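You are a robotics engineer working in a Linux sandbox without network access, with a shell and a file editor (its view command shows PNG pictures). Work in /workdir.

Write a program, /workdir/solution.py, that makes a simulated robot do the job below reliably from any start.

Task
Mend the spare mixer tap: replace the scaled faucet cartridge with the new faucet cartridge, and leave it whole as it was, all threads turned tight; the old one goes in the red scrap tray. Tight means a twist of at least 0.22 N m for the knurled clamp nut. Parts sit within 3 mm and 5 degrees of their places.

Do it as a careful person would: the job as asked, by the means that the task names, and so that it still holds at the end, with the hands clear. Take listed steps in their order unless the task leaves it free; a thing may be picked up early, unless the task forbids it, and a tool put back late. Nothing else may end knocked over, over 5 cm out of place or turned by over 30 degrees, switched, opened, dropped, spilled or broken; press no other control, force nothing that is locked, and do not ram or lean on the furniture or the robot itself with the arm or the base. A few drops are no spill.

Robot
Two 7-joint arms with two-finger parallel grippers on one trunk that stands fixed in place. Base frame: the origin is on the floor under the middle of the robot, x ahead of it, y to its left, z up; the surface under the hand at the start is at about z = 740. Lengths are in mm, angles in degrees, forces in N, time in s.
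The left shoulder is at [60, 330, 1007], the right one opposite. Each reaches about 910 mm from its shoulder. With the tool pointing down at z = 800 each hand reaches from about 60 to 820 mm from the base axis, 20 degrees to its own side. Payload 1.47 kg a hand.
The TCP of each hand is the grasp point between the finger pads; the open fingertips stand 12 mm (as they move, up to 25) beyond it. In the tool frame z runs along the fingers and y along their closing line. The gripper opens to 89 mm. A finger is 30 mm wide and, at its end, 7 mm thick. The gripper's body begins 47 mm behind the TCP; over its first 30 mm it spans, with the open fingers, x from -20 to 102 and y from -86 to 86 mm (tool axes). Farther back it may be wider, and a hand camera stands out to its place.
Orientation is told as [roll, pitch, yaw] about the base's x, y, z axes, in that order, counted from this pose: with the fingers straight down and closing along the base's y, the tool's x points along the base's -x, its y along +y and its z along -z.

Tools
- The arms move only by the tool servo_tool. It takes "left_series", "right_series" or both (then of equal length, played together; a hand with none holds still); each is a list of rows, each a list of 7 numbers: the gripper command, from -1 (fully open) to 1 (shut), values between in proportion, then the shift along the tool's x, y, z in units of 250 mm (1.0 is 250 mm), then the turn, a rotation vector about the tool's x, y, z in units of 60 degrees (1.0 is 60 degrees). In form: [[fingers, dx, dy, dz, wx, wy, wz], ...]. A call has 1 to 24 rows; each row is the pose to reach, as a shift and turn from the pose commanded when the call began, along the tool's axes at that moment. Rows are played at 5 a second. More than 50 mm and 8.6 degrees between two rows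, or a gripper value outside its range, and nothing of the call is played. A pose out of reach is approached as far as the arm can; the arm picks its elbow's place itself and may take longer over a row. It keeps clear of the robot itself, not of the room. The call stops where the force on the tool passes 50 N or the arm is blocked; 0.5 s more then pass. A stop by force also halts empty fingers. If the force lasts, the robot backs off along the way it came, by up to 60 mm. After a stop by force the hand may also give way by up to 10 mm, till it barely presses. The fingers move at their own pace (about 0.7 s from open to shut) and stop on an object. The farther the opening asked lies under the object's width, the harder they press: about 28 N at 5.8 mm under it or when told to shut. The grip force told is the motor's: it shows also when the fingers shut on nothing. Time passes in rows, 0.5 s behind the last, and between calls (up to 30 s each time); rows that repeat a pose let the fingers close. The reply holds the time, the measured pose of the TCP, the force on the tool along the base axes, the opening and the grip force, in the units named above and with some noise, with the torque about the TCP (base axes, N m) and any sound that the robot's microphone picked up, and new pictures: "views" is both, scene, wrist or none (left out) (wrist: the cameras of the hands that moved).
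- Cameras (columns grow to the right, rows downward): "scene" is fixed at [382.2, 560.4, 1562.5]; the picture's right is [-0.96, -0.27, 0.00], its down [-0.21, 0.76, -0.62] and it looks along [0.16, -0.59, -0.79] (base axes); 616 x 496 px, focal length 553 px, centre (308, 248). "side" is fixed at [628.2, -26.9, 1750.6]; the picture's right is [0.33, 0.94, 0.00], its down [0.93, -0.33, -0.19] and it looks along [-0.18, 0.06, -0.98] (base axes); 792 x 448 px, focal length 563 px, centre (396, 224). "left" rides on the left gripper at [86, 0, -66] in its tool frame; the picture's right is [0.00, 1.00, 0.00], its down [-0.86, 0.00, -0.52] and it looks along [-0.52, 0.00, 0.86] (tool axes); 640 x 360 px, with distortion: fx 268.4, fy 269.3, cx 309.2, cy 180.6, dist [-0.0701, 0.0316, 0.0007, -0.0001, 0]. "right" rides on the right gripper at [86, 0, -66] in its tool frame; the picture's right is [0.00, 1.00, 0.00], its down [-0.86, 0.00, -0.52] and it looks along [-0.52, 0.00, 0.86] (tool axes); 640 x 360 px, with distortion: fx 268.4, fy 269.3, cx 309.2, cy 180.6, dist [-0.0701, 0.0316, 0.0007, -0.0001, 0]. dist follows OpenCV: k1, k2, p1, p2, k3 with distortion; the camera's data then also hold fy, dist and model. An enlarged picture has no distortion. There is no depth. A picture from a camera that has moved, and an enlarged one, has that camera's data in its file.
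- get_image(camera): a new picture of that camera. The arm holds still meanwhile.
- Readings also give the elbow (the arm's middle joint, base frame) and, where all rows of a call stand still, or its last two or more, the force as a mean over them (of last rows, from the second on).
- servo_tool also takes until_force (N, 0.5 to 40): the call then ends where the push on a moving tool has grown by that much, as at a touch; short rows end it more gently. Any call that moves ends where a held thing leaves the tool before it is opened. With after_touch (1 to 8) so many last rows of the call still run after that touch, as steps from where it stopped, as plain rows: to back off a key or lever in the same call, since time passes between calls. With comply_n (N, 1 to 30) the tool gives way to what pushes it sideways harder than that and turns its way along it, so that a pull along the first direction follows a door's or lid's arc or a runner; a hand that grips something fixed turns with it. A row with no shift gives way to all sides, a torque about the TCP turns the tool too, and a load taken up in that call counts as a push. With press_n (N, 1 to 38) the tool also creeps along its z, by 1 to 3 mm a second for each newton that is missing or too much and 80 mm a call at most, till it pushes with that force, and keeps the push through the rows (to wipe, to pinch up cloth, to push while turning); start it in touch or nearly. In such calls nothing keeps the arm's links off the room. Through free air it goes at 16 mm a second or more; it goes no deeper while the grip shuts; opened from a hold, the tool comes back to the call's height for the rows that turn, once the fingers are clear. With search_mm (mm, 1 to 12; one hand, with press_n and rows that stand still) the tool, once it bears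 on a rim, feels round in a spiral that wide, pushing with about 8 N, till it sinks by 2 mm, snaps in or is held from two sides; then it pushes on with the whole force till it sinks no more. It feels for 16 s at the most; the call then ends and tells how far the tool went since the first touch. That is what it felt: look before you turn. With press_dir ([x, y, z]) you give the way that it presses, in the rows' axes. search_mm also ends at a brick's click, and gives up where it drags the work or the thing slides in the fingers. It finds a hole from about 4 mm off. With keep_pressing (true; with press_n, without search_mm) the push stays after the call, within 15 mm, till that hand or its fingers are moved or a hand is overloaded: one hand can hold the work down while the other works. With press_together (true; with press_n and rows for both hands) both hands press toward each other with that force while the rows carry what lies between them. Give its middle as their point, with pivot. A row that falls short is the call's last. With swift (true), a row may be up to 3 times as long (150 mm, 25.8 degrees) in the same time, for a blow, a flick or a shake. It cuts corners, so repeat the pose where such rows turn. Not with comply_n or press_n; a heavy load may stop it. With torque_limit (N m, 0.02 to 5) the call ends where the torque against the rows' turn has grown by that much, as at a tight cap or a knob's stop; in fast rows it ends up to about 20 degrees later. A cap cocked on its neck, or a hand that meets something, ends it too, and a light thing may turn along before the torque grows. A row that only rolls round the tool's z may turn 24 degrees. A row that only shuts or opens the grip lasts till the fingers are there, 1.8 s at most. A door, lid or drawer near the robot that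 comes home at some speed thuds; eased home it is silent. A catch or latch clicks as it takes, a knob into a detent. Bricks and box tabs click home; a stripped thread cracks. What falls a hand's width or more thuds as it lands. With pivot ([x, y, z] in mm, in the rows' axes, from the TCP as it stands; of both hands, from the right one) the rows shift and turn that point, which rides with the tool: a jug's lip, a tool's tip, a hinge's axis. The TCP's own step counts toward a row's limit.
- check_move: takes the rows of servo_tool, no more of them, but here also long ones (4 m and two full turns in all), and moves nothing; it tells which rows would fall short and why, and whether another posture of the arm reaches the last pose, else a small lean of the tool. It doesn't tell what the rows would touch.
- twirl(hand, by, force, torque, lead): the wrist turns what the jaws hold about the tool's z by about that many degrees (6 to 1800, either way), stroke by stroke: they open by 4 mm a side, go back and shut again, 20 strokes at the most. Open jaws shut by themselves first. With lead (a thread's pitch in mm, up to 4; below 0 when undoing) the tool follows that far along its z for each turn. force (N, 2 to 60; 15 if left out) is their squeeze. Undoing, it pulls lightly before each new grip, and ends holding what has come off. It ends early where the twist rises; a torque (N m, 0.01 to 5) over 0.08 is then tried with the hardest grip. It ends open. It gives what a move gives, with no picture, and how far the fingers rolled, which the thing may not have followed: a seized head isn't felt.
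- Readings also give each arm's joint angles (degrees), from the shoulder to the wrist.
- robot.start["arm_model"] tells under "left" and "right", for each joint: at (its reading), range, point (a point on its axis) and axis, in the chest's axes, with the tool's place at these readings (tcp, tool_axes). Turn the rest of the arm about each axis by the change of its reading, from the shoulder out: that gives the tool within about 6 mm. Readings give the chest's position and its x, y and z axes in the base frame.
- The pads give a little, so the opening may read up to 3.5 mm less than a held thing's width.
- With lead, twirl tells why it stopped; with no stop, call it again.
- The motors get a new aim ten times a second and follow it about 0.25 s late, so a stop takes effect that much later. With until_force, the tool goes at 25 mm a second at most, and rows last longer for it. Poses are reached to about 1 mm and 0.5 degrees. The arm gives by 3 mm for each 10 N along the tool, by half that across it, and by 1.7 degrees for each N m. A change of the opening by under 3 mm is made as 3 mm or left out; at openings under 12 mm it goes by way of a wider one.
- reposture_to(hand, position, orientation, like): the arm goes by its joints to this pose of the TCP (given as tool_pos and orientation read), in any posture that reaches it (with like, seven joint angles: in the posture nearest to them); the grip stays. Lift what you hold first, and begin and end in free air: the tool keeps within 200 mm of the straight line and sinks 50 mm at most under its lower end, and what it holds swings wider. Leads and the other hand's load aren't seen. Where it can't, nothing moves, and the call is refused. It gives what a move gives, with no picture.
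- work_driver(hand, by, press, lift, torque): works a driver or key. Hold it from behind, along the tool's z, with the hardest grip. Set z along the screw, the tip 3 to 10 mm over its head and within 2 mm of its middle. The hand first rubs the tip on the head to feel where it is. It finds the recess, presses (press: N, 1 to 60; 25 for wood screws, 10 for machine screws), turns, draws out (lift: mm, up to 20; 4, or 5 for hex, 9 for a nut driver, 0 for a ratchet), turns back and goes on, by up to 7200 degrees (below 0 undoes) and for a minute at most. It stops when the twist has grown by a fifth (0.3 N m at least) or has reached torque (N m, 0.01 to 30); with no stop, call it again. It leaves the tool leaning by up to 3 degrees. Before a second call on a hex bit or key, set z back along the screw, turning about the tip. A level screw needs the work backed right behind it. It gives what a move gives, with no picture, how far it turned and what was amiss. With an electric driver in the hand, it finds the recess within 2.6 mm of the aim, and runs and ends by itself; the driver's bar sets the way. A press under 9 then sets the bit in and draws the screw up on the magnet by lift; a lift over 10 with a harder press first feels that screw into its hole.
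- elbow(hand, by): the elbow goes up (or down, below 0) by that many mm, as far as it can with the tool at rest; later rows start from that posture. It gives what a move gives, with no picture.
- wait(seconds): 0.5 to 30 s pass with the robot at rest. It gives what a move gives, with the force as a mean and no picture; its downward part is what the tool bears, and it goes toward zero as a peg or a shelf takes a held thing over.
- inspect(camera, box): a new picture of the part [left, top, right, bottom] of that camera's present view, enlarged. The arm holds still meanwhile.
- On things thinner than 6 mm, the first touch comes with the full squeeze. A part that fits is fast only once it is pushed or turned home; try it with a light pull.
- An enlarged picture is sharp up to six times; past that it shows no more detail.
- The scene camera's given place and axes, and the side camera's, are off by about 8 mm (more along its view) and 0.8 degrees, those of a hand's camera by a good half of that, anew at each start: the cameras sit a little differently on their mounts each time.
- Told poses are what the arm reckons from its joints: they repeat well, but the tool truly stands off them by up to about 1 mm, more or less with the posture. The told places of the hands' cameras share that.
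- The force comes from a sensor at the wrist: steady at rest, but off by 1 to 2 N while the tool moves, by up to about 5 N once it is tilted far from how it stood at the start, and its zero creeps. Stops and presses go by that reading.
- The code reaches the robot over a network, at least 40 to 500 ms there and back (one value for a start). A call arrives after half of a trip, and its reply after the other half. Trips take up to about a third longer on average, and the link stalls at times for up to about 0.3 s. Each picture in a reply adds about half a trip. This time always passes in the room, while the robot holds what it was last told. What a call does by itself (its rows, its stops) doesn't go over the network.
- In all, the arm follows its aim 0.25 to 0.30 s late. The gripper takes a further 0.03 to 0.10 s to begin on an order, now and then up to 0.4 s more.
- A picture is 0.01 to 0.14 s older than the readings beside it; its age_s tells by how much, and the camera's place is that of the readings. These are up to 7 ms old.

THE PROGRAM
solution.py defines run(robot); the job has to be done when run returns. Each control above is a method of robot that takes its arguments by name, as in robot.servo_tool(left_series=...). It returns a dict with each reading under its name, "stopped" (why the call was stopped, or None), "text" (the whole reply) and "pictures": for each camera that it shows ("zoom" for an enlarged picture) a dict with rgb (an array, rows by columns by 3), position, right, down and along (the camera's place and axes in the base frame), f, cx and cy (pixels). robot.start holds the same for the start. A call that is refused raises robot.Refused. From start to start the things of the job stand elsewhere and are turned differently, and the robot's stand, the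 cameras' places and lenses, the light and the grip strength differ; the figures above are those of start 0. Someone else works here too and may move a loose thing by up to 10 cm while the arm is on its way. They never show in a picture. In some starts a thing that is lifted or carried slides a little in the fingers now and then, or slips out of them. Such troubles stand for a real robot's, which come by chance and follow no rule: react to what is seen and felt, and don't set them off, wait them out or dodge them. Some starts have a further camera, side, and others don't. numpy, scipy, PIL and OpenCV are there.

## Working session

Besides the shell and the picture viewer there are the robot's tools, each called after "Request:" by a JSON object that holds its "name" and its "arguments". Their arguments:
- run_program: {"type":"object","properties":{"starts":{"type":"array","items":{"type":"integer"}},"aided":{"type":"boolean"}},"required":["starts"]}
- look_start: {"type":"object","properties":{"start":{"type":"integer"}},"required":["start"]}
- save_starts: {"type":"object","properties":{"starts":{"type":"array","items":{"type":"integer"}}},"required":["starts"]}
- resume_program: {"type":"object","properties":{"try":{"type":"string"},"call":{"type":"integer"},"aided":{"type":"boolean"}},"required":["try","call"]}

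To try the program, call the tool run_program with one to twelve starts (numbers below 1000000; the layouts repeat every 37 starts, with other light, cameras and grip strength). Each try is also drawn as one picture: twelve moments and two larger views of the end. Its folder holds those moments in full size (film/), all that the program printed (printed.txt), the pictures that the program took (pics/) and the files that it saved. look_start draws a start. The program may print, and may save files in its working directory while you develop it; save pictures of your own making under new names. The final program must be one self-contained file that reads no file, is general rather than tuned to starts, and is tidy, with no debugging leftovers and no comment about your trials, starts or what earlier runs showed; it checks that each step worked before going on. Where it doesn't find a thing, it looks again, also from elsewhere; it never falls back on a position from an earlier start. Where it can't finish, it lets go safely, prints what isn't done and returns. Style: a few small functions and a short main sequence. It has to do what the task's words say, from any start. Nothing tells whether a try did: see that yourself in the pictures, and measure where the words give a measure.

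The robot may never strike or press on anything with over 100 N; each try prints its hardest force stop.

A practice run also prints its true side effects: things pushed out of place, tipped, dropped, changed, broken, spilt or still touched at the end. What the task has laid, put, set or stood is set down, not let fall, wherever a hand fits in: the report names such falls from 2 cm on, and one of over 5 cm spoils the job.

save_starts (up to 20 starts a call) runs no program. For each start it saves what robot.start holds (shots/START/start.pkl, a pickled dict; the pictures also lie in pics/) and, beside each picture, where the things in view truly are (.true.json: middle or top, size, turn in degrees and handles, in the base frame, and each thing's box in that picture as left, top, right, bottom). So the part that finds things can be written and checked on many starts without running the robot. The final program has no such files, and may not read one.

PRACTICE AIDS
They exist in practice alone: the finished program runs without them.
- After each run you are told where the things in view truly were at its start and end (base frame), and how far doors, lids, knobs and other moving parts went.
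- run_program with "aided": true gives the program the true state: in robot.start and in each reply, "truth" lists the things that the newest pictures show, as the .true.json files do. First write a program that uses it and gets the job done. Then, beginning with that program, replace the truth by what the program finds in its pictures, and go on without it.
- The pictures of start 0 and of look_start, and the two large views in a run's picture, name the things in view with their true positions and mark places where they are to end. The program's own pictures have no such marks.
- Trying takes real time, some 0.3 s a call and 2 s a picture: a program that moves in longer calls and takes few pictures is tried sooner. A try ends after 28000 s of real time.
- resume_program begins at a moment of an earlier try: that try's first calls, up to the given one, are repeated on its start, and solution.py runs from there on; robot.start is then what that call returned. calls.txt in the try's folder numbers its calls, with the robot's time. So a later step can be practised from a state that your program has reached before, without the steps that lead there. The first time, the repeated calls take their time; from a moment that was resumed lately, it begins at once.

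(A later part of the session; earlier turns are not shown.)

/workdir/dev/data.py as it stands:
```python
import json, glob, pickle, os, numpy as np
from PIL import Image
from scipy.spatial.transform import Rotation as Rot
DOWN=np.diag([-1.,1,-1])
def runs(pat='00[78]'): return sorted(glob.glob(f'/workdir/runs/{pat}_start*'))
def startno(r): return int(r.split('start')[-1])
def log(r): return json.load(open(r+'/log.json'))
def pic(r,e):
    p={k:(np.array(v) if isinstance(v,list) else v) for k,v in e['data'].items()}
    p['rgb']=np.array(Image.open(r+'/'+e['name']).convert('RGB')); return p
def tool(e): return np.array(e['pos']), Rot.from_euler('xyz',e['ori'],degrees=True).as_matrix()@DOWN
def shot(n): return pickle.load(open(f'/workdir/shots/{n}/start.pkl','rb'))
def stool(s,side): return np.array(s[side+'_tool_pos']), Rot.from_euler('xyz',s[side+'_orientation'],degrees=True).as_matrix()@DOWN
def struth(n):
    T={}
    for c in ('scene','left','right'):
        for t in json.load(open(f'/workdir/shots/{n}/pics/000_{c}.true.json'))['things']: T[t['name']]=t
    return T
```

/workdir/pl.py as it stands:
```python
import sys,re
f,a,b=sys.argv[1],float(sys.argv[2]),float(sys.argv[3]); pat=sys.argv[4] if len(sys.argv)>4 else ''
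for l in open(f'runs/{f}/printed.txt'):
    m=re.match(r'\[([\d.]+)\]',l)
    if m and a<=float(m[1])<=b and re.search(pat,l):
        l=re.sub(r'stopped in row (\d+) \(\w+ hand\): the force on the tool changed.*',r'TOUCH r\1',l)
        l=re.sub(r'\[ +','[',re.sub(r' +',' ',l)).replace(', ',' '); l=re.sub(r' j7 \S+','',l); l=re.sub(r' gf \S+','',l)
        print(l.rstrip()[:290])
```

```bash
cd /workdir; python3 pl.py 008_start4 0 1000 | cut -c1-210 | awk 'NR>8' | head -150
```

```text
[17.5] go r [658. -70.3 916.4] [-0.4 0.0 -0.4] F[0.2 -0.3 0.3] M[0.04 0.02 0.01] gap 59.8
[19.2] jaws r [657.8 -70. 916. ] [-0.3 0.0 -0.4] F[0.3 -0.3 0. ] M[0.06 0.03 0. ] gap 34.6
[21.9] pop r [658.7 -70.5 944.7] [-0.3 0.0 -0.4] F[-0.3 -0.1 -1. ] M[0.01 -0.06 0.01] gap 34.6 | lever [33.7 0.3 10.7] yaw -90 tilt 0 heard: pop
[24.6] carry r [532.9 55.1 790.4] [0.1 -20.0 -0.5] F[-0.1 -0.6 -0.8] M[0.07 -0.04 0.03] gap 34.6 | lever [33.5 0.6 10.6] yaw -90 tilt 20
[26.3] touch r [531.1 55.7 776.9] [-0.2 -19.9 -0.3] F[0.4 -0.2 -0.9] M[0.02 0.04 0.01] gap 34.6 | lever [33.8 0.2 7.9] yaw -90 tilt 16 TOUCH r6
[27.3] jaws r [531.1 55.8 777. ] [-0.2 -20.0 -0.3] F[0.2 -0.2 0.2] M[0.03 0.03 0.02] gap 59.5 | lever [34.2 0.1 8.8] yaw -90 tilt 19
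[28.5] go r [531. 56.5 846.6] [-0.1 -0.2 0.3] F[0.4 -0.3 -0.4] M[0.06 0.08 0. ] gap 88.9
[30.9] go r [658. -70.6 935.3] [0.0 -0.1 -0.1] F[0.1 0.2 -0.1] M[-0.02 0. 0.01] gap 88.9
[32.8] go r [657.4 -69.8 876.3] [0.1 0.0 0.0] F[0.4 0. 0. ] M[0.01 0.04 0. ] gap 88.9
[34.7] jaws r [657.3 -70.2 876.5] [-0.1 -0.1 0.0] F[0.2 -0.2 -0.1] M[0.01 0.01 0. ] gap 53.9
[36.4] pop r [657.7 -69.7 884.5] [-0.1 -0.1 0.0] F[-0.1 -0.4 -0.5] M[0.05 -0.02 0.01] gap 53.9 | dome [-0.3 -0.3 7.5] yaw -90 tilt 0 heard: pop
[38.0] go r [657.4 -70.1 938.4] [-0.1 -0.1 0.0] F[0.2 -0.5 -0.3] M[0.08 0.03 0. ] gap 53.9 | dome [-0.6 0.1 7.4] yaw -90 tilt 0
[41.5] carry r [487.6 154.2 783.4] [-0.2 0.0 0.0] F[0.1 -0.5 -0.9] M[0.07 0.01 0.01] gap 53.9 | dome [-0.4 0.8 8.4] yaw -90 tilt 0
[43.1] touch r [488.8 155.2 772.2] [-0.1 0.0 0.0] F[0.3 0. 0.1] M[0.02 0.01 0.01] gap 53.9 | dome [-0.2 0.8 8.2] yaw -90 tilt 0 TOUCH r5
[44.1] jaws r [487.7 155.1 772.2] [-0.1 0.0 0.0] F[0.4 -0.2 -0.1] M[0.03 0.05 0.01] gap 80.5 | dome [-1.3 0.9 8.2] yaw -90 tilt 0
[47.9] go r [658.5 -68.8 930.1] [0.2 0.1 0.0] F[0. -0.6 0. ] M[0.1 0. 0.01] gap 88.9
[50.5] go r [658.6 -69.8 879.4] [0.2 0.1 0.0] F[0. 0. -0.1] M[0. 0. 0.] gap 59.8
[53.7] roll r [658.8 -70. 878.9] [-0.2 -0.2 59.8] F[-0.1 -0.1 -0.1] M[0.01 -0.03 0.01] gap 59.8
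[55.4] jaws r [658.7 -69.6 878.8] [-0.1 -0.1 60.0] F[-0.3 0.5 1.2] M[0.03 0.37 0.08] gap 47.2
[58.6] undo r [659. -70.2 880.3] [0.0 -0.3 0.1] F[3.4 0.6 0.1] M[-0.09 0.03 0.02] gap 47.2 | nut [1.1 0.2 15.3] yaw -150 tilt 0
[59.6] jaws r [658.5 -70.1 880.5] [0.0 -0.2 0.1] F[0.1 -0.3 0. ] M[0.05 0. 0. ] gap 59.8 | nut [0.6 0.1 15.5] yaw -150 tilt 0
[63.0] roll r [658.1 -69.8 880.2] [-0.2 0.0 59.8] F[-0.1 -0.4 -0.1] M[0.05 -0.03 0.01] gap 59.8 | nut [0.2 0. 15.2] yaw 150 tilt 0
[64.7] jaws r [658.3 -70.3 880.3] [-0.2 0.0 59.9] F[0.6 -0.1 0.1] M[-0.08 0.05 0.02] gap 47.2 | nut [-0.1 0.5 15.3] yaw 150 tilt 0
[67.9] undo r [658.6 -70. 882. ] [0.0 -0.2 0.3] F[0.6 0. 0.7] M[0.04 0. 0.01] gap 47.2 | nut [0.7 0. 16. ] yaw 150 tilt 0
[68.9] jaws r [658.6 -70.1 881.9] [-0.1 -0.2 -0.2] F[0.1 -0.4 0.1] M[0.07 0.02 0. ] gap 59.8 | nut [0.7 0.1 15.9] yaw 150 tilt 0
[72.4] roll r [658.7 -70.4 882.3] [0.0 0.0 59.6] F[-0.2 -0.1 0.1] M[0.02 -0.04 0.01] gap 59.8 | nut [0. 0.8 16.3] yaw 90 tilt 0
[73.9] jaws r [658.6 -70.2 882.5] [0.1 0.0 59.9] F[0. -0.2 2.5] M[0.04 0.02 -0.02] gap 47.2 | nut [0.1 0.6 16.5] yaw 90 tilt 0
[77.1] undo r [658.6 -70. 883.5] [0.0 0.0 0.3] F[0. -0.2 3. ] M[0.05 0.03 -0.04] gap 47.2 | nut [0.6 0. 16.5] yaw 90 tilt 0
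[78.1] jaws r [658.5 -70. 882.4] [0.0 0.0 -0.2] F[0. -0.1 0.2] M[0.01 0. 0.01] gap 59.8 | nut [0.5 -0. 15.4] yaw 90 tilt 0
[81.3] roll r [658.4 -70.6 882.6] [-0.2 -0.1 59.6] F[0.2 -0.7 -0.2] M[0.09 0.04 0. ] gap 59.8 | nut [-0.3 0.7 15.6] yaw 30 tilt 0
[83.0] jaws r [658.4 -70.3 882.8] [-0.1 -0.1 59.9] F[0. -0.2 0.1] M[0.03 0. -0.02] gap 47.2 | nut [-0. 0.5 15.8] yaw 30 tilt 0
[86.2] undo r [658.1 -70.2 883.7] [0.1 0.1 -0.1] F[0.2 -0.2 0. ] M[0.03 0. 0. ] gap 47.2 | nut [0.1 0.2 15.7] yaw 30 tilt 0
[87.4] pull r [658.1 -70.3 887.4] [0.2 0.1 -0.2] F[-0.1 -0.2 -0.6] M[0.03 -0.02 0. ] gap 47.2 | nut [0.1 0.2 15.4] yaw 30 tilt 0
[89.0] go r [658.8 -70.4 938.7] [0.2 0.1 -0.3] F[0. -0.2 -0.8] M[0.03 0. 0. ] gap 47.2 | nut [0.8 0.3 15.7] yaw 30 tilt 0
[92.9] carry r [493.9 -390.1 785.7] [0.0 -0.2 0.2] F[0. -0.2 -0.7] M[0.04 0.01 0.01] gap 47.2 | nut [-0. 0.1 15.7] yaw 31 tilt 0
[94.6] touch r [494.2 -390. 772.1] [0.0 -0.1 0.1] F[-0.1 -0.2 0.6] M[0. -0.01 -0.01] gap 47.2 | nut [0.2 0. 16.1] yaw 30 tilt 0 TOUCH r6
[95.6] jaws r [494.2 -390. 772.1] [0.0 -0.1 0.1] F[0.1 -0.4 0.3] M[0.05 0.01 0. ] gap 70.0 | nut [0.2 0. 16.1] yaw 30 tilt 0
[99.8] go r [658.3 -71. 934.7] [0.0 0.1 0.0] F[-0.1 -0.3 -0.2] M[0.05 -0.02 0. ] gap 88.9
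[102.9] go r [657.8 -69.7 908.7] [0.0 0.0 0.0] F[0.2 -0.5 0. ] M[0.07 0.02 0. ] gap 34.6
[104.1] jaws r [657.8 -69.7 908.5] [0.0 0.0 0.0] F[0.2 -0.2 0. ] M[0.07 0.02 0. ] gap 10.1
[106.6] pop r [658. -68.8 948.3] [0.0 0.0 0.1] F[0.1 -0.4 -0.7] M[0.06 0.01 0. ] gap 10.1 | old [-2. -0.2 40.3] yaw -90 tilt 0
[109.3] carry r [598.1 99.4 837.3] [0.0 0.1 0.0] F[-0.1 -0.1 -1.1] M[0.02 -0.02 0. ] gap 10.1 | old [-2. -0.4 40.3] yaw -90 tilt 0
[111.0] touch r [598.8 99. 824.7] [0.1 0.1 0.0] F[-0.1 -0.1 -0.1] M[0.04 -0.01 0.01] gap 10.1 | old [-1.3 -0.1 40.7] yaw -90 tilt 0 TOUCH r6
[112.0] jaws r [598.7 99. 824.7] [0.0 0.1 0.0] F[-0.1 -0.3 -0.2] M[0.04 -0.02 0. ] gap 35.3 | old [-1.4 0. 40.7] yaw -90 tilt 0
[113.0] go r [597.8 99.2 900.3] [0.1 0.1 0.1] F[-0.1 0.3 -0.6] M[-0.05 -0.01 0. ] gap 35.3
[116.9] park r [278.5 -399. 1019.3] [-0.1 -0.2 -0.3] F[0.6 -0.6 -0.2] M[0.08 0.1 0.01] gap 88.9
[121.1] tofetch l [600. 99.2 895.5] [0.0 -0.1 0.1] F[-0.1 0.2 0.2] M[-0.03 -0.02 -0.01] gap 88.9
[125.4] go l [600.5 138.8 903.7] [-0.2 0.1 90.1] F[0. 0.4 0.4] M[-0.06 0.01 -0.01] gap 88.9
[128.9] near l [600.7 98.9 870.8] [0.1 0.2 -0.3] F[-0.2 0. 0.3] M[-0.01 -0.03 0. ] gap 44.1
[130.6] down l [599.7 99.9 825.1] [0.1 0.2 0.0] F[0.2 0.2 0.4] M[-0.03 0.03 -0.01] gap 44.1
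[132.1] jaws l [599.5 99.8 825.1] [0.1 0.2 -0.1] F[-0.1 0. 0.3] M[-0.03 0. 0. ] gap 10.1
[133.8] shift l [599.9 99.3 864.8] [0.0 0.2 -0.1] F[-0.1 0.2 -0.1] M[-0.03 -0.01 -0.01] gap 10.1 | old [-1.2 -0.3 40.8] yaw -90 tilt 0
[136.4] carry l [667.8 220.1 841.2] [0.0 -0.2 -0.1] F[-0.1 -0.1 -0.3] M[0.01 -0.02 0. ] gap 10.1 | old [-1.1 -1.1 41.2] yaw -90 tilt 1
[138.2] touch l [668.2 219.4 829.1] [-0.1 -0.2 -0.1] F[0.1 0.4 0.6] M[-0.07 -0.02 -0.01] gap 10.1 | old [-0.7 -0.3 41.1] yaw -90 tilt 0 TOUCH r6
[140.0] jaws l [668. 220.4 828. ] [-0.1 -0.2 -0.1] F[-0.1 0.1 0.2] M[-0.02 0. 0. ] gap 35.3 | old [-0.9 -1.3 40. ] yaw -90 tilt 0
[141.5] go l [667.8 219.1 889.9] [0.2 0.3 0.2] F[-0.1 0.2 0.1] M[-0.03 -0.02 0. ] gap 88.9
[145.0] park l [279.5 399.3 1019.1] [-0.3 -0.3 0.2] F[0. 0.2 -0.1] M[-0.03 0.02 0.01] gap 88.9
[148.6] tofetch r [576.9 -244.7 895.3] [-0.1 -0.1 -0.3] F[0. -0.5 -0.3] M[0.08 -0.02 0. ] gap 88.9
[152.1] go r [575.8 -282.9 904.7] [0.0 -0.1 -90.2] F[0.2 -0.3 -0.1] M[0.04 0.03 -0.01] gap 88.9
[155.2] near r [575.6 -243.4 869.3] [-0.2 0.1 -50.2] F[0.2 -0.4 0.1] M[0.07 0.03 -0.01] gap 43.8
[156.8] down r [576.3 -242.7 825.2] [-0.1 0.0 -49.7] F[0.2 -0.5 -0.1] M[0.08 0.02 0. ] gap 43.8
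[158.3] jaws r [576.1 -243.1 825. ] [-0.1 0.0 -49.8] F[-0.1 -0.6 -0.2] M[0.08 -0.01 0. ] gap 10.1
[161.8] carry r [658.1 -71.2 952.2] [0.1 -0.1 -50.3] F[-0.3 -0.5 -0.9] M[0.07 -0.05 0. ] gap 10.1 | new [0.2 -1.4 41.2] yaw -180 tilt 1
[164.9] roll r [659. -70.9 952.9] [0.0 0.2 90.0] F[0.2 0. -0.7] M[0. 0.01 0. ] gap 10.1 | new [-0. -1. 40.9] yaw -180 tilt 1
[166.7] go r [657.3 -69.7 945.6] [0.1 0.0 90.2] F[0. -0.4 -0.6] M[0.06 -0.01 -0.01] gap 10.1 | new [0.3 -0.8 40.6] yaw 180 tilt 0
[170.0] insert r [658.1 -69.2 908.6] [0.0 -0.1 90.2] F[-1. 0. 3.8] M[0.03 0.05 0. ] gap 10.1 | new [0.9 -0.9 40.6] yaw 180 tilt 0
[171.7] jaws r [658.1 -69.1 908.6] [0.0 -0.1 90.3] F[0.2 -0.1 -0.1] M[0.02 0.01 -0.01] gap 35.3 | new [-0. -0.9 40.6] yaw 180 tilt 0
[172.6] go r [657.7 -70.8 935.6] [0.1 -0.1 90.2] F[-0.2 0.3 0.5] M[-0.04 -0.04 0. ] gap 88.9
[176.1] roll r [657.9 -70.8 934.7] [0.3 -0.1 0.3] F[-0.1 -0.1 0. ] M[0.02 -0.02 -0.01] gap 88.9
[179.3] tofetch r [491.7 -388.7 844.1] [-0.4 0.2 -0.3] F[0.3 -0.6 -0.3] M[0.1 0.04 -0.01] gap 88.9
[181.2] near r [494.3 -391. 817.8] [-0.4 0.0 -0.3] F[-0.1 -0.5 0. ] M[0.08 -0.02 0. ] gap 80.8
[182.9] down r [494.4 -389.8 772.1] [0.1 0.2 0.2] F[0.1 -0.4 0.1] M[0.06 0.01 0. ] gap 80.8
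[184.9] jaws r [494.3 -389.9 772.4] [0.1 0.2 0.2] F[0.2 -0.5 0.1] M[0.07 0.03 0. ] gap 47.2
[189.3] carry r [658.2 -71.7 939.4] [0.2 -0.1 0.1] F[0. -0.1 -1. ] M[0.03 0. -0.01] gap 47.2 | nut [0.2 0.6 16.4] yaw 30 tilt 0
[191.8] go r [657.6 -68.7 912.7] [0.2 -0.2 0.2] F[0.1 -0.4 -1. ] M[0.07 0. 0. ] gap 47.2 | nut [0.7 0.6 16.7] yaw 30 tilt 0
[194.2] seat r [658.5 -69.8 884.1] [0.2 -0.1 0.1] F[0.6 -0.4 0.7] M[0.07 0.01 -0.04] gap 47.2 | nut [0.5 -0.3 16.1] yaw 30 tilt 0 TOUCH r9
[197.8] screw r [658.2 -69.3 882.5] [0.0 -0.1 59.7] F[2.7 0.1 2.4] M[0.06 0.09 0.01] gap 47.2 | nut [0.7 -0.2 15.5] yaw 30 tilt 0
[199.2] jaws r [658.2 -69.3 882.4] [0.1 0.0 59.5] F[0.2 -0.8 -0.1] M[0.12 0.02 0. ] gap 59.8 | nut [0.7 -0.2 15.4] yaw 30 tilt 0
[202.6] roll r [657.4 -69.8 879.5] [-0.2 0.2 0.3] F[0.1 -0.5 -0.2] M[0.07 0.01 -0.01] gap 59.8 | nut [-0.6 -0.2 12.5] yaw 90 tilt 0
[203.4] go r [657.9 -69.7 882.8] [0.4 -0.2 -0.3] F[-0.2 -0.5 -0.2] M[0.08 -0.03 -0.01] gap 59.8 | nut [-0. -0.4 15.8] yaw 90 tilt 0
[204.9] jaws r [658. -69.7 883.4] [0.4 -0.2 -0.3] F[0. -0.3 -0.2] M[0.08 -0.01 -0.01] gap 47.2 | nut [0.1 -0.4 16.4] yaw 90 tilt 0
[208.1] screw r [658. -69.8 881.5] [0.1 -0.2 59.8] F[1.4 0.1 0. ] M[0.14 -0.01 0.01] gap 47.2 | nut [0.2 -0.1 16.5] yaw 90 tilt 0
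[209.1] jaws r [658. -69.8 881.5] [0.1 -0.2 59.8] F[0.2 -0.4 0. ] M[0.07 0.02 0. ] gap 59.8 | nut [0.2 -0.1 16.5] yaw 90 tilt 0
[212.6] roll r [658.5 -69.6 881.6] [0.3 0.0 0.0] F[0.3 -0.4 -0.3] M[0.05 0.03 -0.01] gap 59.8 | nut [0.5 -0.5 16.6] yaw 150 tilt 0
[213.4] go r [658.8 -69.6 881.7] [0.3 0.0 -0.1] F[0. -0.4 -0.2] M[0.06 -0.01 0. ] gap 59.8 | nut [0.8 -0.5 16.7] yaw 150 tilt 0
[214.9] jaws r [658.8 -69.7 881.7] [0.2 0.0 -0.1] F[0. -0.6 0.7] M[-0.3 0.1 -0.04] gap 47.2 | nut [0.8 -0.4 16.7] yaw 150 tilt 0
[218.1] screw r [658.3 -69.5 880.1] [0.0 -0.3 59.9] F[2.1 0.9 -0.2] M[0.14 -0.09 0.03] gap 47.2 | nut [0.7 0. 16.1] yaw 150 tilt 0
[219.1] jaws r [658.4 -69.3 881.3] [-0.1 -0.3 59.9] F[-0.1 -0.2 -0.1] M[0.04 -0.02 0. ] gap 59.8 | nut [0.9 0. 17.3] yaw 150 tilt 0
[222.3] roll r [658.1 -70. 881.4] [0.4 -0.1 -0.1] F[0. -0.5 -0.1] M[0.08 -0.01 0. ] gap 59.8 | nut [0.1 -0.1 17.4] yaw -150 tilt 0
[223.1] go r [658.1 -69.4 881.1] [-0.1 -0.1 -0.2] F[0. -0.4 -0.1] M[0.06 -0.01 0. ] gap 59.8 | nut [0.1 -0.6 17.1] yaw -150 tilt 0
[224.7] jaws r [658.1 -69.7 881.2] [-0.1 -0.1 -0.3] F[-0.2 -0.7 0.8] M[-0.03 0.18 -0.04] gap 47.2 | nut [0.1 -0.3 17.2] yaw -150 tilt 0
[230.1] screw r [658.6 -69.4 880.3] [-0.1 -0.3 -150.2] F[1. -0.8 -0.2] M[0.49 0.06 -0.04] gap 47.2 | nut [-0.7 0.3 16.3] yaw -150 tilt 0
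[232.1] screw r [658.6 -69.5 880. ] [0.1 -0.2 173.0] F[1.4 0.8 -0.2] M[0.06 -0.18 0.04] gap 47.2 | nut [-0.5 0.5 17. ] yaw -150 tilt 0 stopped in row 8 (right hand): the torque grew by the amount asked; the com
[233.0] screw r [658.6 -69.5 879.9] [0.1 -0.2 171.4] F[0.5 0.1 0. ] M[0.27 -0.24 0.01] gap 47.2 | nut [-0.5 0.6 16.9] yaw -149 tilt 0 stopped in row 2 (right hand): the torque grew by the amount asked; the comm
[233.9] screw r [658.6 -69.5 879.9] [0.1 -0.2 169.7] F[-0.8 -0.8 1.2] M[-0.17 0.19 -0.24] gap 47.2 | nut [-0.4 0.6 16.9] yaw -150 tilt 0 stopped in row 2 (right hand): the torque grew by the amount asked; the c
[234.8] screw r [658.6 -69.5 879.8] [0.1 -0.2 168.2] F[-1.7 -2.9 1.3] M[0.53 0.01 -0.27] gap 47.2 | nut [-0.4 0.6 16.8] yaw -150 tilt 0 stopped in row 2 (right hand): the torque grew by the amount asked; the co
[235.8] screw r [658.6 -69.6 879.8] [0.1 -0.2 167.1] F[-1.7 -1.7 1.9] M[0.1 0.13 -0.36] gap 47.2 | nut [-0.4 0.5 16.8] yaw -150 tilt 0 stopped in row 2 (right hand): the torque grew by the amount asked; the com
[236.7] screw r [658.7 -69.9 879.4] [0.0 -0.2 166.0] F[1. 1.1 0.1] M[0.12 -0.14 -0.17] gap 47.2 | nut [-0.6 0.3 16.4] yaw -150 tilt 0 stopped in row 2 (right hand): the torque grew by the amount asked; the comm
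[237.6] screw r [658.7 -69.9 879.4] [0.0 -0.1 164.8] F[-1.8 -1.1 1.6] M[0.04 0.1 -0.48] gap 47.2 | nut [-0.6 0.3 16.4] yaw -150 tilt 0 stopped in row 2 (right hand): the torque grew by the amount asked; the com
[238.5] screw r [658.7 -69.9 879.3] [0.0 -0.1 163.6] F[0.3 0.4 0.1] M[0.3 -0.24 -0.3 ] gap 47.2 | nut [-0.6 0.3 16.3] yaw -150 tilt 0 stopped in row 2 (right hand): the torque grew by the amount asked; the comm
[239.4] screw r [658.9 -70. 879.3] [0.0 -0.1 162.8] F[1.8 1.1 0. ] M[-0.21 0.16 -0.47] gap 47.2 | nut [-0.8 0.3 16.3] yaw -151 tilt 0 stopped in row 2 (right hand): the torque grew by the amount asked; the comm
[240.3] screw r [659.1 -70. 879.5] [0.0 0.0 161.5] F[1. -0.3 0.5] M[0.19 -0.02 -0.72] gap 47.6 | nut [-1. 0.3 16.5] yaw -152 tilt 0 stopped in row 2 (right hand): the torque grew by the amount asked; the comman
[241.2] screw r [658.1 -69.5 879.3] [-0.1 0.1 159.9] F[0.1 -0.9 0. ] M[0.53 -0.25 0.11] gap 47.2 | nut [0. 0.5 16.3] yaw -150 tilt 0 stopped in row 2 (right hand): the torque grew by the amount asked; the comma
[242.6] tighten r [658. -69.4 879.2] [0.0 0.0 159.1] F[2. 0.2 -0.1] M[-0.19 0.18 0.71] gap 47.6 | nut [0.2 0.6 16.2] yaw -149 tilt 0
[243.6] jaws r [658.4 -69.7 879.6] [0.0 0.0 158.0] F[0.1 -0.5 0.2] M[0.08 0.01 0. ] gap 70.0 | nut [-0.3 0.4 16.6] yaw -148 tilt 0
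[244.6] go r [658.4 -70.2 934.9] [0.0 0.0 158.0] F[0.3 0.1 -0.2] M[-0.01 0.05 0. ] gap 88.9
[247.6] roll r [658. -69.7 935. ] [-0.2 0.0 0.4] F[0. -0.4 -0.1] M[0.06 0. -0.01] gap 88.9
[250.6] tofetch r [490.2 157.3 842.6] [0.2 0.1 -0.3] F[-0.3 -0.3 0.4] M[0.05 -0.04 0. ] gap 88.9
[252.2] near r [489.2 155.5 817.4] [0.2 0.1 -0.4] F[0.5 -0.1 0. ] M[0.03 0.05 -0.02] gap 88.9
[253.8] down r [488.9 155.5 772.3] [-0.3 0.0 0.2] F[-0.2 -0.9 -0.1] M[0.14 -0.04 0. ] gap 88.9
[255.9] jaws r [489.1 155.3 772.6] [-0.2 0.0 0.2] F[0. -0.6 0. ] M[0.11 0. 0. ] gap 53.9
[259.1] carry r [658.3 -69.7 937.8] [0.0 0.0 0.3] F[0. -0.2 -1.4] M[0.06 0.02 -0.01] gap 53.9 | dome [0.3 -0.3 7.8] yaw -90 tilt 0
[260.8] go r [658.5 -69.6 911. ] [0.0 -0.2 0.2] F[0.3 -0.5 -0.2] M[0.07 0.04 0. ] gap 53.9 | dome [0.5 -0.4 8. ] yaw -90 tilt 0
[263.5] seat r [658.4 -70. 877.8] [0.0 -0.1 0.2] F[-0.4 0.1 0.4] M[0.03 -0.03 0. ] gap 53.9 | dome [0.4 0. 7.8] yaw -90 tilt 0 TOUCH r10
[265.5] press r [658.5 -69.6 877.6] [0.1 -0.4 0.2] F[-2.2 -0.8 12.1] M[-0.05 0.07 -0.01] gap 53.9 | dome [-0.4 -0.4 7.6] yaw -90 tilt 0
[267.5] press r [658.6 -69.5 877.4] [0.2 -0.6 0.2] F[-4.8 -2.7 17.5] M[-0.02 0.08 0. ] gap 53.9 | dome [-0.3 0.5 8.4] yaw -90 tilt 1
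[269.5] press r [659.3 -69.5 873.1] [-0.1 -0.6 0.1] F[-8.1 -6.2 24.3] M[-0.11 0.19 -0.02] gap 53.9 | dome [1.3 -0.5 4.1] yaw -90 tilt 0 heard: snap
[270.3] shift r [659.4 -69.5 873.1] [-0.1 -0.6 0.1] F[-0.9 -0.9 6.8] M[-0.11 -0.12 -0.05] gap 53.9 | dome [1.4 -0.5 4.1] yaw -90 tilt 0
[271.7] jaws r [659.3 -69.5 873. ] [-0.2 -0.5 0.1] F[-0.2 -0.4 0. ] M[0.06 -0.04 -0.01] gap 78.8 | dome [1.3 -0.5 4. ] yaw -90 tilt 0
[272.7] go r [658.5 -70.4 915.1] [0.2 0.4 0.0] F[0.3 -0.6 -0.4] M[0.08 0.02 -0.02] gap 78.8
[274.1] go r [658.3 -69.6 916.9] [0.2 0.4 0.0] F[-0.1 -0.2 -0.1] M[0.03 -0.02 -0.01] gap 28.0
[275.8] feel r [658.4 -69.1 909.9] [-0.3 -0.2 0.0] F[-0.4 -0.5 0.9] M[0.04 -0.01 0. ] gap 28.0 TOUCH r5
[279.2] press r [660.1 -69.2 909.6] [-0.1 -0.8 -0.3] F[-5.7 -5.4 30.2] M[-0.26 0.29 0.02] gap 27.3
[280.0] shift r [659.7 -69.7 910.1] [0.0 -0.2 -0.2] F[1.7 -0.4 4.5] M[0.06 -0.03 0. ] gap 25.2
[281.4] go r [657.7 -69.7 942.8] [-0.2 -0.3 0.2] F[0. -0.3 0.1] M[0.04 -0.01 0. ] gap 88.5
[284.5] tofetch r [535.6 55.9 845.7] [-0.2 -0.2 -0.1] F[0.1 -0.7 -0.1] M[0.12 -0.01 0. ] gap 88.9
[286.2] near r [517. 55.4 820.6] [-0.1 -19.3 0.1] F[-0.2 -0.7 0.4] M[0.09 -0.02 0.02] gap 68.9
[287.9] down r [530.7 56.9 777.4] [-0.1 -19.3 0.1] F[-0.1 -0.2 0.3] M[0.05 -0.01 0.01] gap 68.9
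[289.4] jaws r [530.6 56.4 777.2] [-0.1 -19.3 0.0] F[-0.2 -0.4 0. ] M[0.05 -0.04 0.02] gap 34.6
[292.1] carry r [657.1 -68.3 944.4] [0.0 0.1 0.0] F[-0.2 0.1 -0.9] M[0.01 -0.05 0. ] gap 34.6 | lever [33.1 -0.7 10.5] yaw -90 tilt 1
[293.6] go r [656.7 -68.2 936.8] [-0.1 0.0 -0.1] F[0.2 -0.3 -1.1] M[0.05 0. 0. ] gap 34.6 | lever [32.7 0.2 9.8] yaw -90 tilt 1
[295.9] seat r [657.7 -68.8 917.1] [-0.4 -0.1 -0.3] F[-0.5 -3.5 0.9] M[0.03 -0.05 0. ] gap 34.6 | lever [32.7 -0.3 10. ] yaw -90 tilt 1 TOUCH r9
[297.9] press r [657.7 -68.6 916.8] [-0.4 -0.5 -0.4] F[-1.7 -5.9 11.1] M[-0.02 -0.01 0. ] gap 34.6 | lever [32.8 0.4 9.5] yaw -90 tilt 0
[299.9] press r [657.9 -68.4 916.3] [-0.3 -0.6 -0.4] F[-4.1 -7.3 16.3] M[-0.07 0.01 0. ] gap 34.6 | lever [33. 0.2 9. ] yaw -90 tilt 0
[301.9] press r [659.3 -69.1 908.4] [0.2 -0.9 -0.2] F[-2.4 -6.5 18.3] M[-0.05 0. -0.01] gap 34.3 | lever [34.3 -0. 1.9] yaw -90 tilt 0 heard: snap
[302.7] shift r [659.3 -69.1 908.4] [0.1 -0.6 -0.2] F[0.9 -4.9 6.6] M[0.06 -0.1 0. ] gap 34.3 | lever [34.3 -0. 2. ] yaw -90 tilt 0
[304.5] jaws r [659.3 -69.2 908.4] [0.1 -0.6 -0.2] F[-0.1 -0.2 -0.2] M[0.03 -0.02 0. ] gap 59.5 | lever [34.3 0.1 2. ] yaw -90 tilt 0
[305.5] go r [656.5 -66.7 950.8] [0.0 0.5 -0.2] F[-0.1 -0.6 -0.3] M[0.09 -0.03 0. ] gap 59.5
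[306.9] go r [659.9 -68.9 954.5] [0.0 0.3 0.2] F[0.1 -0.4 -0.1] M[0.06 0. 0. ] gap 2.8
[309.1] feel r [659.2 -69.8 941.1] [0.0 0.3 0.1] F[-0.1 -0.8 0.8] M[0.06 -0.03 0. ] gap 2.8 TOUCH r6
[312.5] press r [659.8 -68.7 940.6] [0.2 -0.7 0.0] F[-6.4 -5.1 29.5] M[-0.01 0.39 0.04] gap 0.0
[314.0] shift r [659.2 -69.1 940.6] [0.0 -0.1 -0.1] F[2.1 0. 3.5] M[0.13 -0.11 0. ] gap 0.0
[315.3] go r [658.8 -69.5 942.6] [0.1 -0.2 -0.1] F[-0.1 -0.4 -0.4] M[0.07 -0.03 0. ] gap 88.9
```

```bash
cd /workdir/dev && python3 - <<'EOF'
from data import *
for n in range(20):
    T=struth(n)
    d=np.array(T['faucet dome']['centre'][:2]); c=T['new faucet cartridge']; nc=np.array(c['centre'][:2])
    tr=[v for k,v in T.items() if 'scrap' in k][0]; t=np.array((tr.get('centre') or tr['top'])[:2])
    f=lambda p:(int(np.linalg.norm(p-[60,330])),int(np.linalg.norm(p-[60,-330])))
    s=shot(n)
    print(n,d,T['faucet dome']['yaw'],'L,R',f(d),'new',nc-d,f(nc),'tray',t-d,f(t),s['right_tool_pos'],s['left_tool_pos'],s['right_orientation'],len(s['pictures']))
EOF
python3 t5.py; cat /workdir/runs/008_start4/calls.txt | head -5; grep -h "hardest\|force stop" -r /workdir/runs/008_start4/printed.txt | head
```

```text
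0 [558. -20.] -90.0 L,R (608, 586) new [-108. -216.] (687, 401) tray [ 10. 290.] (511, 786) [365.3, -139.8, 1150.3] [366.5, 138.7, 1148.5] [0.1, 0.0, -0.1] 4
1 [ 558. -170.] -90.0 L,R (705, 523) new [  18. -212.] (879, 518) tray [ 10. 290.] (549, 678) [360.3, -290.5, 1138.3] [390.9, 23.7, 1147.3] [0.0, 0.0, 0.0] 4
2 [ 608. -120.] -90.0 L,R (709, 586) new [ -40. -170.] (801, 509) tray [ 10. 290.] (580, 749) [385.6, -255.3, 1120.5] [386.4, 64.3, 1159.6] [0.0, 0.0, 0.0] 4
3 [ 658. -170.] -90.0 L,R (779, 619) new [-117. -222.] (867, 484) tray [ 10. 290.] (643, 756) [328.1, -211.9, 1173.8] [319.8, 21.8, 1156.7] [0.0, 0.0, 0.1] 4
4 [658. -70.] -90.0 L,R (719, 652) new [ -82. -173.] (771, 523) tray [ 10. 290.] (617, 819) [399.9, -232.9, 1106.2] [359.6, 155.7, 1146.5] [0.0, -0.1, 0.1] 4
5 [ 608. -120.] -90.0 L,R (709, 586) new [  14. -203.] (861, 562) tray [ 10. 290.] (580, 749) [322.2, -222.5, 1140.3] [317.8, 39.9, 1150.6] [0.0, 0.0, 0.1] 4
6 [658.  30.] -90.0 L,R (669, 698) new [  56. -193.] (819, 674) tray [ 10. 290.] (608, 890) [376.4, -106.1, 1071.9] [412.8, 209.2, 1068.7] [0.0, 0.0, 0.1] 4
7 [ 608. -120.] -90.0 L,R (709, 586) new [-111. -209.] (790, 437) tray [ 10. 290.] (580, 749) [409.6, -215.7, 1081.7] [382.2, 87.5, 1171.9] [0.1, -0.1, 0.0] 4
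8 [608. -20.] -90.0 L,R (650, 629) new [ -88. -176.] (698, 479) tray [ 10. 290.] (561, 819) [345.3, -184.3, 1151.6] [355.2, 164.6, 1160.3] [0.0, 0.4, -0.5] 4
9 [ 608. -170.] -90.0 L,R (741, 570) new [ -27. -153.] (835, 521) tray [ 10. 290.] (596, 716) [373.2, -274.4, 1114.8] [385.8, 67.3, 1147.4] [0.0, 0.1, 0.0] 4
10 [658.  30.] -90.0 L,R (669, 698) new [-120. -176.] (674, 512) tray [ 10. 290.] (608, 890) [373.8, -116.7, 1092.8] [361.1, 151.4, 1139.0] [0.0, 0.0, 0.0] 4
11 [ 608. -170.] -90.0 L,R (741, 570) new [ -71. -209.] (854, 479) tray [ 10. 290.] (596, 716) [378.3, -267.7, 1091.6] [384.8, 73.0, 1113.9] [0.0, 0.0, 0.0] 4
12 [ 558. -170.] -90.0 L,R (705, 523) new [  47. -175.] (867, 545) tray [ 10. 290.] (549, 678) [379.9, -264.5, 1115.9] [317.8, 41.3, 1150.0] [0.0, 0.0, 0.0] 4
13 [ 708. -120.] -90.0 L,R (788, 681) new [   2. -151.] (885, 652) tray [ 10. 290.] (677, 826) [325.4, -219.9, 1147.7] [386.3, 64.2, 1093.8] [0.0, 0.0, 0.0] 4
14 [658. -70.] -90.0 L,R (719, 652) new [  -5. -153.] (810, 602) tray [ 10. 290.] (617, 819) [348.3, -179.3, 1098.8] [367.1, 135.5, 1141.8] [0.0, 0.0, 0.0] 4
15 [558. -70.] -90.0 L,R (638, 561) new [ -98. -257.] (769, 400) tray [ 10. 290.] (519, 748) [391.5, -246.3, 1100.8] [363.2, 144.0, 1132.1] [0.0, 0.0, 0.1] 4
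16 [ 608. -120.] -90.0 L,R (709, 586) new [  32. -221.] (886, 580) tray [ 10. 290.] (580, 749) [373.1, -274.3, 1127.3] [457.4, 74.0, 1146.8] [0.2, -0.1, -0.1] 4
17 [608.  30.] -90.0 L,R (624, 655) new [  60. -150.] (756, 643) tray [ 10. 290.] (558, 856) [364.1, -143.1, 1157.1] [357.1, 160.9, 1164.6] [0.1, 0.1, 0.1] 4
18 [ 658. -170.] -90.0 L,R (779, 619) new [  70. -167.] (943, 668) tray [ 10. 290.] (643, 756) [303.8, -248.5, 1159.5] [389.5, 39.0, 1099.6] [0.3, -0.2, 0.1] 4
19 [658.  30.] -90.0 L,R (669, 698) new [ -56. -206.] (741, 563) tray [ 10. 290.] (608, 890) [375.8, -111.2, 1136.3] [360.3, 153.7, 1167.4] [0.0, 0.0, 0.1] 4
nut_mat 13 mean [ 1.28 -0.12  2.67  0.61] sd [2.3  0.96 6.21 0.15] max [ 7.   2.3 10.2  0.7] minscore 0.14
nut_mat_z 12 mean [ 0.32 -0.16  4.35  0.64] sd [1.76 0.7  5.08 0.14] max [ 3.9  1.3 11.8  0.8] minscore 0.22
nut_near 11 mean [ 1.47 -0.13  2.73  0.54] sd [1.68 0.72 2.35 0.08] max [4.9 1.2 6.2 0.7] minscore 0.45
nut_at 11 mean [ 2.86 -0.03  5.98  0.47] sd [1.87 0.65 4.72 0.06] max [ 6.6  1.2 13.2  0.6] minscore 0.39
dome_mat 9 mean [-2.08 -0.16  5.5   0.65] sd [1.2  0.67 5.71 0.02] max [ 3.4  1.3 12.5  0.7] minscore 0.59
dome_mat_z 9 mean [-1.97  0.09  3.97  0.67] sd [1.38 0.7  4.76 0.02] max [ 3.5  1.5 12.   0.7] minscore 0.63
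dome_near 9 mean [-1.82 -0.17  4.44  0.63] sd [1.34 0.65 3.08 0.02] max [3.1 1.2 8.  0.7] minscore 0.61
dome_at 9 mean [-0.1   0.13  4.64  0.57] sd [1.43 0.62 5.05 0.02] max [ 2.6  1.4 13.5  0.6] minscore 0.54
lever_mat 11 mean [-1.39 -0.15  0.11  0.7 ] sd [1.81 0.87 0.16 0.04] max [3.6 1.6 0.5 0.8] minscore 0.64
lever_mat_z 11 mean [-1.44 -0.   -0.2   0.67] sd [1.86 1.16 0.79 0.05] max [3.6 2.3 2.  0.7] minscore 0.57
lever_near 11 mean [-1.37 -0.28 -0.18  0.7 ] sd [1.81 1.48 1.03 0.01] max [3.4 4.  3.2 0.7] minscore 0.68
lever_at 11 mean [-1.75  0.15 -0.07  0.65] sd [2.05 1.24 0.75 0.02] max [5.4 2.3 2.  0.7] minscore 0.63
new_mat 20 mean [-0.55  0.31  1.82  0.68] sd [1.8  1.32 3.85 0.12] max [ 3.7  2.8 10.5  0.8] minscore 0.26
new_mat_z 20 mean [-0.51  0.48  3.85  0.77] sd [1.79 1.36 4.27 0.08] max [ 3.7  2.8 15.8  0.9] minscore 0.56
new_near 11 mean [-0.6   0.14  1.45  0.71] sd [1.69 1.43 3.85 0.08] max [3.3 2.3 6.5 0.8] minscore 0.54
new_at 11 mean [-0.05  0.23  0.09  0.67] sd [1.77 1.34 3.15 0.16] max [3.1 2.5 6.2 0.8] minscore 0.32
old_mat 12 mean [-0.24  1.31  1.33  0.91] sd [2.14 1.14 5.63 0.02] max [4.1 3.8 9.5 0.9] minscore 0.87
old_mat_z 12 mean [-0.08  1.56  3.19  0.92] sd [2.   1.05 4.45 0.02] max [4.1 3.9 8.  0.9] minscore 0.89
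old_near 6 mean [1.72 0.87 1.42 0.91] sd [1.58 0.84 3.55 0.01] max [4.2 2.2 5.5 0.9] minscore 0.9
old_at 6 mean [ 2.18  0.85 -0.29  0.85] sd [1.15 0.67 2.11 0.01] max [4.1 1.6 4.  0.9] minscore 0.83
1 2.6 s servo_tool
2 5.2 s servo_tool
3 5.2 s get_image
4 5.5 s inspect
5 7.1 s servo_tool
```

```bash
cd /workdir; grep -h -B1 -A1 "\] search" runs/00*/printed.txt | cut -c1-420 | sed -E 's/ +/ /g; s/, / /g' | head -70; grep -h "MOVED\|LOST" runs/008*/printed.txt | cut -c1-50,150-400 | grep -v "^\[.*press\|tighten" | head -40
```

```text
[243.8] seat r [ 608.3 -119.7 882.8] [0.2 -0.1 0.0] F[-0.3 0.6 0.8] M[-0.03 0.02 0.01] gap 54.0 gf 27.4 j7 -122.9 | dome [ 0.3 -0.3 12.8] yaw 0 tilt 0 stopped in row 8 (right hand): the force on the tool changed by as much as was asked; the commanded pose now lies on the row's line as far along as t
[250.2] search r [ 607.3 -120.1 883.1] [0.8 -0.7 0.2] F[1.3 1.5 1. ] M[-0.02 0.02 0.01] gap 54.0 gf 27.9 j7 -122.8 | dome [-0.5 -0.1 13.1] yaw -0 tilt 1 the right tool went since the first touch: [-0.9 -0.5 0.3] stopped in row 3 (right hand): it sank and bears again or is held from two sides; the commanded pose is now the measured one
[251.4] push r [ 607.4 -119.9 883. ] [0.7 -0.6 0.2] F[0.7 0.7 2.9] M[-0.06 0.07 0.01] gap 54.0 gf 28.4 j7 -122.8 | dome [-0.5 -0.3 13. ] yaw -0 tilt 1
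--
[137.6] insert r [ 557.6 -169.2 942.7] [0.1 0.0 -179.7] F[-0.6 -0.3 1. ] M[ 0. -0.03 0. ] gap 10.1 gf 27.7 j7 48.9 | new [-0.6 -0.3 40.7] yaw 90 tilt 0 stopped in row 4 (right hand): the force on the tool changed by as much as was asked; the commanded pose now lies on the row's line as far along as t
[143.5] search r [ 559.6 -169.8 909. ] [-0.3 0.8 -179.7] F[-0.4 -0.2 0.9] M[ 0.03 -0.11 0.01] gap 10.1 gf 28.2 j7 50.1 | new [-0.2 0.4 41. ] yaw 90 tilt 1 the right tool went since the first touch: [1.9 -0.9 -33.8] stopped in row 3 (right hand): it sank and bears again or is held from two sides; the commanded pose is now the measured one
[144.6] jaws r [ 559.6 -169.8 909. ] [-0.3 0.8 -179.7] F[-0.7 -0.2 0.8] M[ 0.02 -0.09 0.01] gap 35.3 gf 0.0 j7 50.1 | new [-0.2 0.4 41. ] yaw 90 tilt 0
--
[363.2] seat r [ 556.9 -170.1 894.2] [-0.1 -0.1 0.1] F[-0.9 -0.6 0.8] M[-0.03 -0.09 0.01] gap 54.0 gf 28.2 j7 -119.8 | dome [-0.1 0.1 7.2] yaw -90 tilt 0 stopped in row 6 (right hand): the force on the tool changed by as much as was asked; the commanded pose now lies on the row's line as far along as t
[367.3] search r [ 556.3 -171.3 877.3] [0.0 -0.1 0.1] F[-0.8 -0.8 1.3] M[-0.01 -0.06 0. ] gap 54.0 gf 28.3 j7 -119.5 | dome [-0.7 0.3 7.3] yaw -90 tilt 0 the right tool went since the first touch: [-0.3 -1.3 -17.0] stopped in row 3 (right hand): it sank and bears again or is held from two sides; the commanded pose is now the measured one
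[369.4] press r [ 556.5 -171.2 877.2] [0.0 -0.2 0.0] F[-3.4 -3.1 11.1] M[-0.06 0.02 0. ] gap 54.0 gf 27.9 j7 -119.5 | dome [-0.5 0.2 7.2] yaw -90 tilt 0
--
[276.5] seat l [658.2 29.9 893.5] [0.1 0.0 0.0] F[-0.3 -0.1 -0.2] M[ 0.02 0.03 -0.01] gap 54.0 gf 27.9 j7 -143.3 | dome [-0.8 0.1 7.5] yaw -90 tilt 0 stopped in row 6 (left hand): the force on the tool changed by as much as was asked; the commanded pose now lies on the row's line as far along as th
[284.2] search l [656.1 30. 877.2] [-0.2 -0.9 0.2] F[ 1.4 -0.5 0.5] M[ 0.03 -0.05 -0.01] gap 54.0 gf 28.0 j7 -142.3 | dome [-0.8 0. 7.2] yaw -90 tilt 1 the left tool went since the first touch: [-1.3 0.3 0.3] stopped in row 3 (left hand): it sank and bears again or is held from two sides; the commanded pose is now the measured one
[286.3] press l [657. 29.6 876.7] [-0.3 -1.1 0.3] F[-2. 1.8 11.6] M[ 0.07 0.13 -0.02] gap 54.0 gf 27.9 j7 -142.2 | dome [-0.9 -0.6 6.7] yaw -90 tilt 1
--
[403.9] seat r [ 608.4 -170.9 894.7] [0.0 0.2 0.0] F[-0.3 -0.6 0.4] M[ 0. 0.05 -0.02] gap 54.0 gf 27.7 j7 -125.5 | dome [0.4 0.9 7.7] yaw -90 tilt 1 stopped in row 6 (right hand): the force on the tool changed by as much as was asked; the commanded pose now lies on the row's line as far along as t
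[407.6] search r [ 607. -171.8 877.8] [0.1 -0.3 0.1] F[0.4 0. 0.8] M[0. 0.07 0. ] gap 54.0 gf 27.1 j7 -125.0 | dome [0. 0.8 7.8] yaw -90 tilt 0 the right tool went since the first touch: [-1.1 -1.3 -16.9] stopped in row 3 (right hand): it sank and bears again or is held from two sides; the commanded pose is now the measured one
[409.8] press r [ 607.4 -171.7 877.6] [0.2 -0.4 0.1] F[-2.8 -2.6 11.6] M[-0.06 0.16 0. ] gap 54.0 gf 27.3 j7 -125.0 | dome [0.5 0.7 7.6] yaw -90 tilt 0
--
[447.4] seat r [ 607. -171.1 926.5] [-0.2 -0.1 -2.9] F[-1.1 -2.3 -1.1] M[-0.04 0.01 0. ] gap 34.8 gf 27.9 j7 -124.0 | lever [34.1 0.4 10.4] yaw -89 tilt 1 stopped in row 6 (right hand): the force on the tool changed by as much as was asked; the commanded pose now lies on the row's line as far along as t
[451.1] search r [ 606.8 -171.6 917.2] [0.5 -0.6 -2.8] F[ 0.2 -0.5 1.3] M[-0.09 -0.03 -0.01] gap 34.8 gf 27.7 j7 -123.7 | lever [33.9 -0.1 9.8] yaw -89 tilt 1 the right tool went since the first touch: [-0.8 -1.3 -9.8] stopped in row 3 (right hand): it sank and bears again or is held from two sides; the commanded pose is now the measured one
[453.3] press r [ 607.1 -171.5 916.6] [0.5 -0.7 -2.9] F[-2.4 -2. 10.3] M[-0.15 0.04 -0.02] gap 34.8 gf 27.7 j7 -123.6 | lever [34.3 0.7 10.2] yaw -89 tilt 1
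--
[317.9] seat r [ 557.7 -169.5 927.2] [0.0 0.0 -0.1] F[-1.8 0. 0.6] M[0.01 0.08 0.01] gap 34.8 gf 27.8 j7 -121.4 | lever [32.7 -0.6 10.2] yaw -90 tilt 1 stopped in row 5 (right hand): the force on the tool changed by as much as was asked; the commanded pose now lies on the row's line as far along as t
[321.1] search r [ 557.2 -170.1 917.5] [0.0 -0.4 -0.1] F[ 0. -0.1 1.1] M[-0.01 0.07 0.03] gap 34.8 gf 27.6 j7 -121.0 | lever [33.3 0. 10.3] yaw -90 tilt 1 the right tool went since the first touch: [-0.5 -0.8 -9.6] stopped in row 3 (right hand): it sank and bears again or is held from two sides; the commanded pose is now the measured one
[323.3] press r [ 557.2 -169.7 917.3] [0.0 -0.6 -0.1] F[-2.5 -2.2 11. ] M[-0.07 0.1 0.03] gap 34.8 gf 27.5 j7 -120.9 | lever [33.3 -0.4 10. ] yaw -90 tilt 1
--
[335.9] seat r [ 657. -168.5 909.4] [0.0 -0.1 0.0] F[-0.1 0.5 -0.1] M[-0.1 -0.05 -0.01] gap 54.3 gf 28.0 j7 -132.6 | dome [ 1. 0.5 19.4] yaw -89 tilt 4 stopped in row 2 (right hand): the force on the tool changed by as much as was asked; the commanded pose now lies on the row's line as far along as t
[341.8] search r [ 657.9 -170.4 890.6] [0.1 -0.9 -0.1] F[0.2 0.9 1.3] M[-0.17 0. -0.01] gap 54.3 gf 28.0 j7 -131.8 | dome [ 1.2 -0.6 19.6] yaw -89 tilt 4 the right tool went since the first touch: [0.8 -2.2 -18.7] stopped in row 3 (right hand): it sank and bears again or is held from two sides; the commanded pose is now the measured one
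[344.0] press r [ 659.1 -170.1 888.2] [0.2 -1.1 -0.1] F[-1.1 -0.1 11.4] M[-0.23 0.04 0. ] gap 54.0 gf 27.8 j7 -131.8 | dome [ 1.4 0. 18.2] yaw -90 tilt 2
--
[349.0] seat r [ 608.1 -118.8 927.1] [-0.1 0.0 -0.4] F[-0.7 -0.7 0.1] M[ 0.02 0. -0.01] gap 34.7 gf 27.6 j7 -124.0 | lever [33.1 0.6 10.1] yaw -90 tilt 0 stopped in row 5 (right hand): the force on the tool changed by as much as was asked; the commanded pose now lies on the row's line as far along as t
[352.2] search r [ 607.7 -119.1 917.2] [-0.2 -0.3 -0.3] F[ 0.1 -0.1 0.6] M[-0.05 -0.01 0. ] gap 34.7 gf 27.9 j7 -123.6 | lever [33.8 -0. 10. ] yaw -90 tilt 0 the right tool went since the first touch: [-0.4 -0.4 -9.6] stopped in row 3 (right hand): it sank and bears again or is held from two sides; the commanded pose is now the measured one
[354.4] press r [ 607.9 -118.9 917.1] [-0.2 -0.5 -0.3] F[-2.4 -2.8 10.1] M[-0.07 0.04 0. ] gap 34.7 gf 27.9 j7 -123.5 | lever [33. -0.2 9.8] yaw -90 tilt 0
--
[364.3] seat r [ 607.9 -169.3 925.9] [0.0 0.1 0.3] F[-0.7 -0.6 -0.7] M[ 0. -0.02 -0.01] gap 34.8 gf 28.1 j7 -126.9 | lever [32.9 -0.5 10. ] yaw -89 tilt 1 stopped in row 6 (right hand): the force on the tool changed by as much as was asked; the commanded pose now lies on the row's line as far along as t
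[374.7] search r [ 607.8 -169.3 916.4] [0.0 -0.4 -0.8] F[-0.4 -0.5 0.4] M[-0.11 -0.02 -0.01] gap 34.8 gf 28.4 j7 -125.5 | lever [32.9 -0.2 9.2] yaw -89 tilt 1 the right tool went since the first touch: [-0.1 0.0 0.0] stopped in row 3 (right hand): it sank and bears again or is held from two sides; the commanded pose is now the measured one
[376.9] press r [ 607.8 -169.1 916.1] [0.0 -0.6 -0.8] F[-3.3 -2.8 10.9] M[-0.16 0.05 -0.01] gap 34.8 gf 27.4 j7 -125.5 | lever [32.9 -0.4 8.8] yaw -89 tilt 1
LOST lever ([465.0, -24.0, 762.0], 96.0, 166)
[400.1] tofetch r [497.4 -20.3 850.5] [0.1, 0.1, -62.0], 96.0, 166) -> ([465.0, -21.0, 760.0], 96.0, 177)
LOST nut ([630.0, 196.0, 756.0], 88.0, 0)
[166.0] near l [629.8 195.8 817.4] [0.0, -0.1, 0.08.0, 0) -> ([709.0, 184.0, 756.0], 89.0, 0)
[168.1] down l [629.1 195.8 771.6] [0.0, -0.1, 0.09.0, 0) -> ([724.0, 181.0, 756.0], 89.0, 0)
MOVED AWAY
[198.3] near r [526.4  31.2 817.6] [0.1, 0.1, -0.1.0, 0) -> ([526.0, 31.0, 756.0], 28.0, 0)
LOST old ([653.0, -53.0, 887.0], -94.0, 58)
LOST lever ([543.0, -54.0, 757.0], -94.0, 19)
[383.4] jaws r [567.8 -53.8 787.8] [-1.3, -18.2, -7.0], -94.0, 19) -> ([546.0, -50.0, 762.0], -96.0, 6) stops so far: 1, the hardest at 50 N stopped in row 1 (right hand): the force on the tool passed its limit at 50 N (the readings are from after the stop); the commanded pose is now the me
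[386.7] carry r [ 653.8 -174.   953.7] [-2.0, 0.6,yaw -97 tilt 20 MOVED new ([659.0, -169.0, 868.0], -90.0, 0) -> ([656.0, -171.0, 868.0], -88.0, 0) MOVED dome ([658.0, -170.0, 869.0], -90.0, 0) -> ([655.0, -172.0, 869.0], -88.0, 0) MOVED tap ([np.float64(623.0), np.float64(-170.0), 807], -90, 0) -> 
LOST lever ([543.0, -51.0, 757.0], -96.0, 20)
[396.4] jaws r [573.9 -51.3 797.8] [0.4, -20.5, -6.0], -96.0, 20) -> ([549.0, -51.0, 763.0], -93.0, 0) stops so far: 1, the hardest at 50 N
LOST lever ([545.0, -52.0, 757.0], -92.0, 20)
[156.2] jaws r [ 519.  -196.2  824.6] [-0.1, -0.2,784.0], 6.0, 0) -> ([519.0, -193.0, 784.0], 6.0, 1)
LOST dome ([438.0, 206.0, 764.0], -90.0, 0)
LOST dome ([438.0, 206.0, 764.0], -90.0, 0)
LOST dome ([438.0, 206.0, 764.0], -90.0, 0)
```

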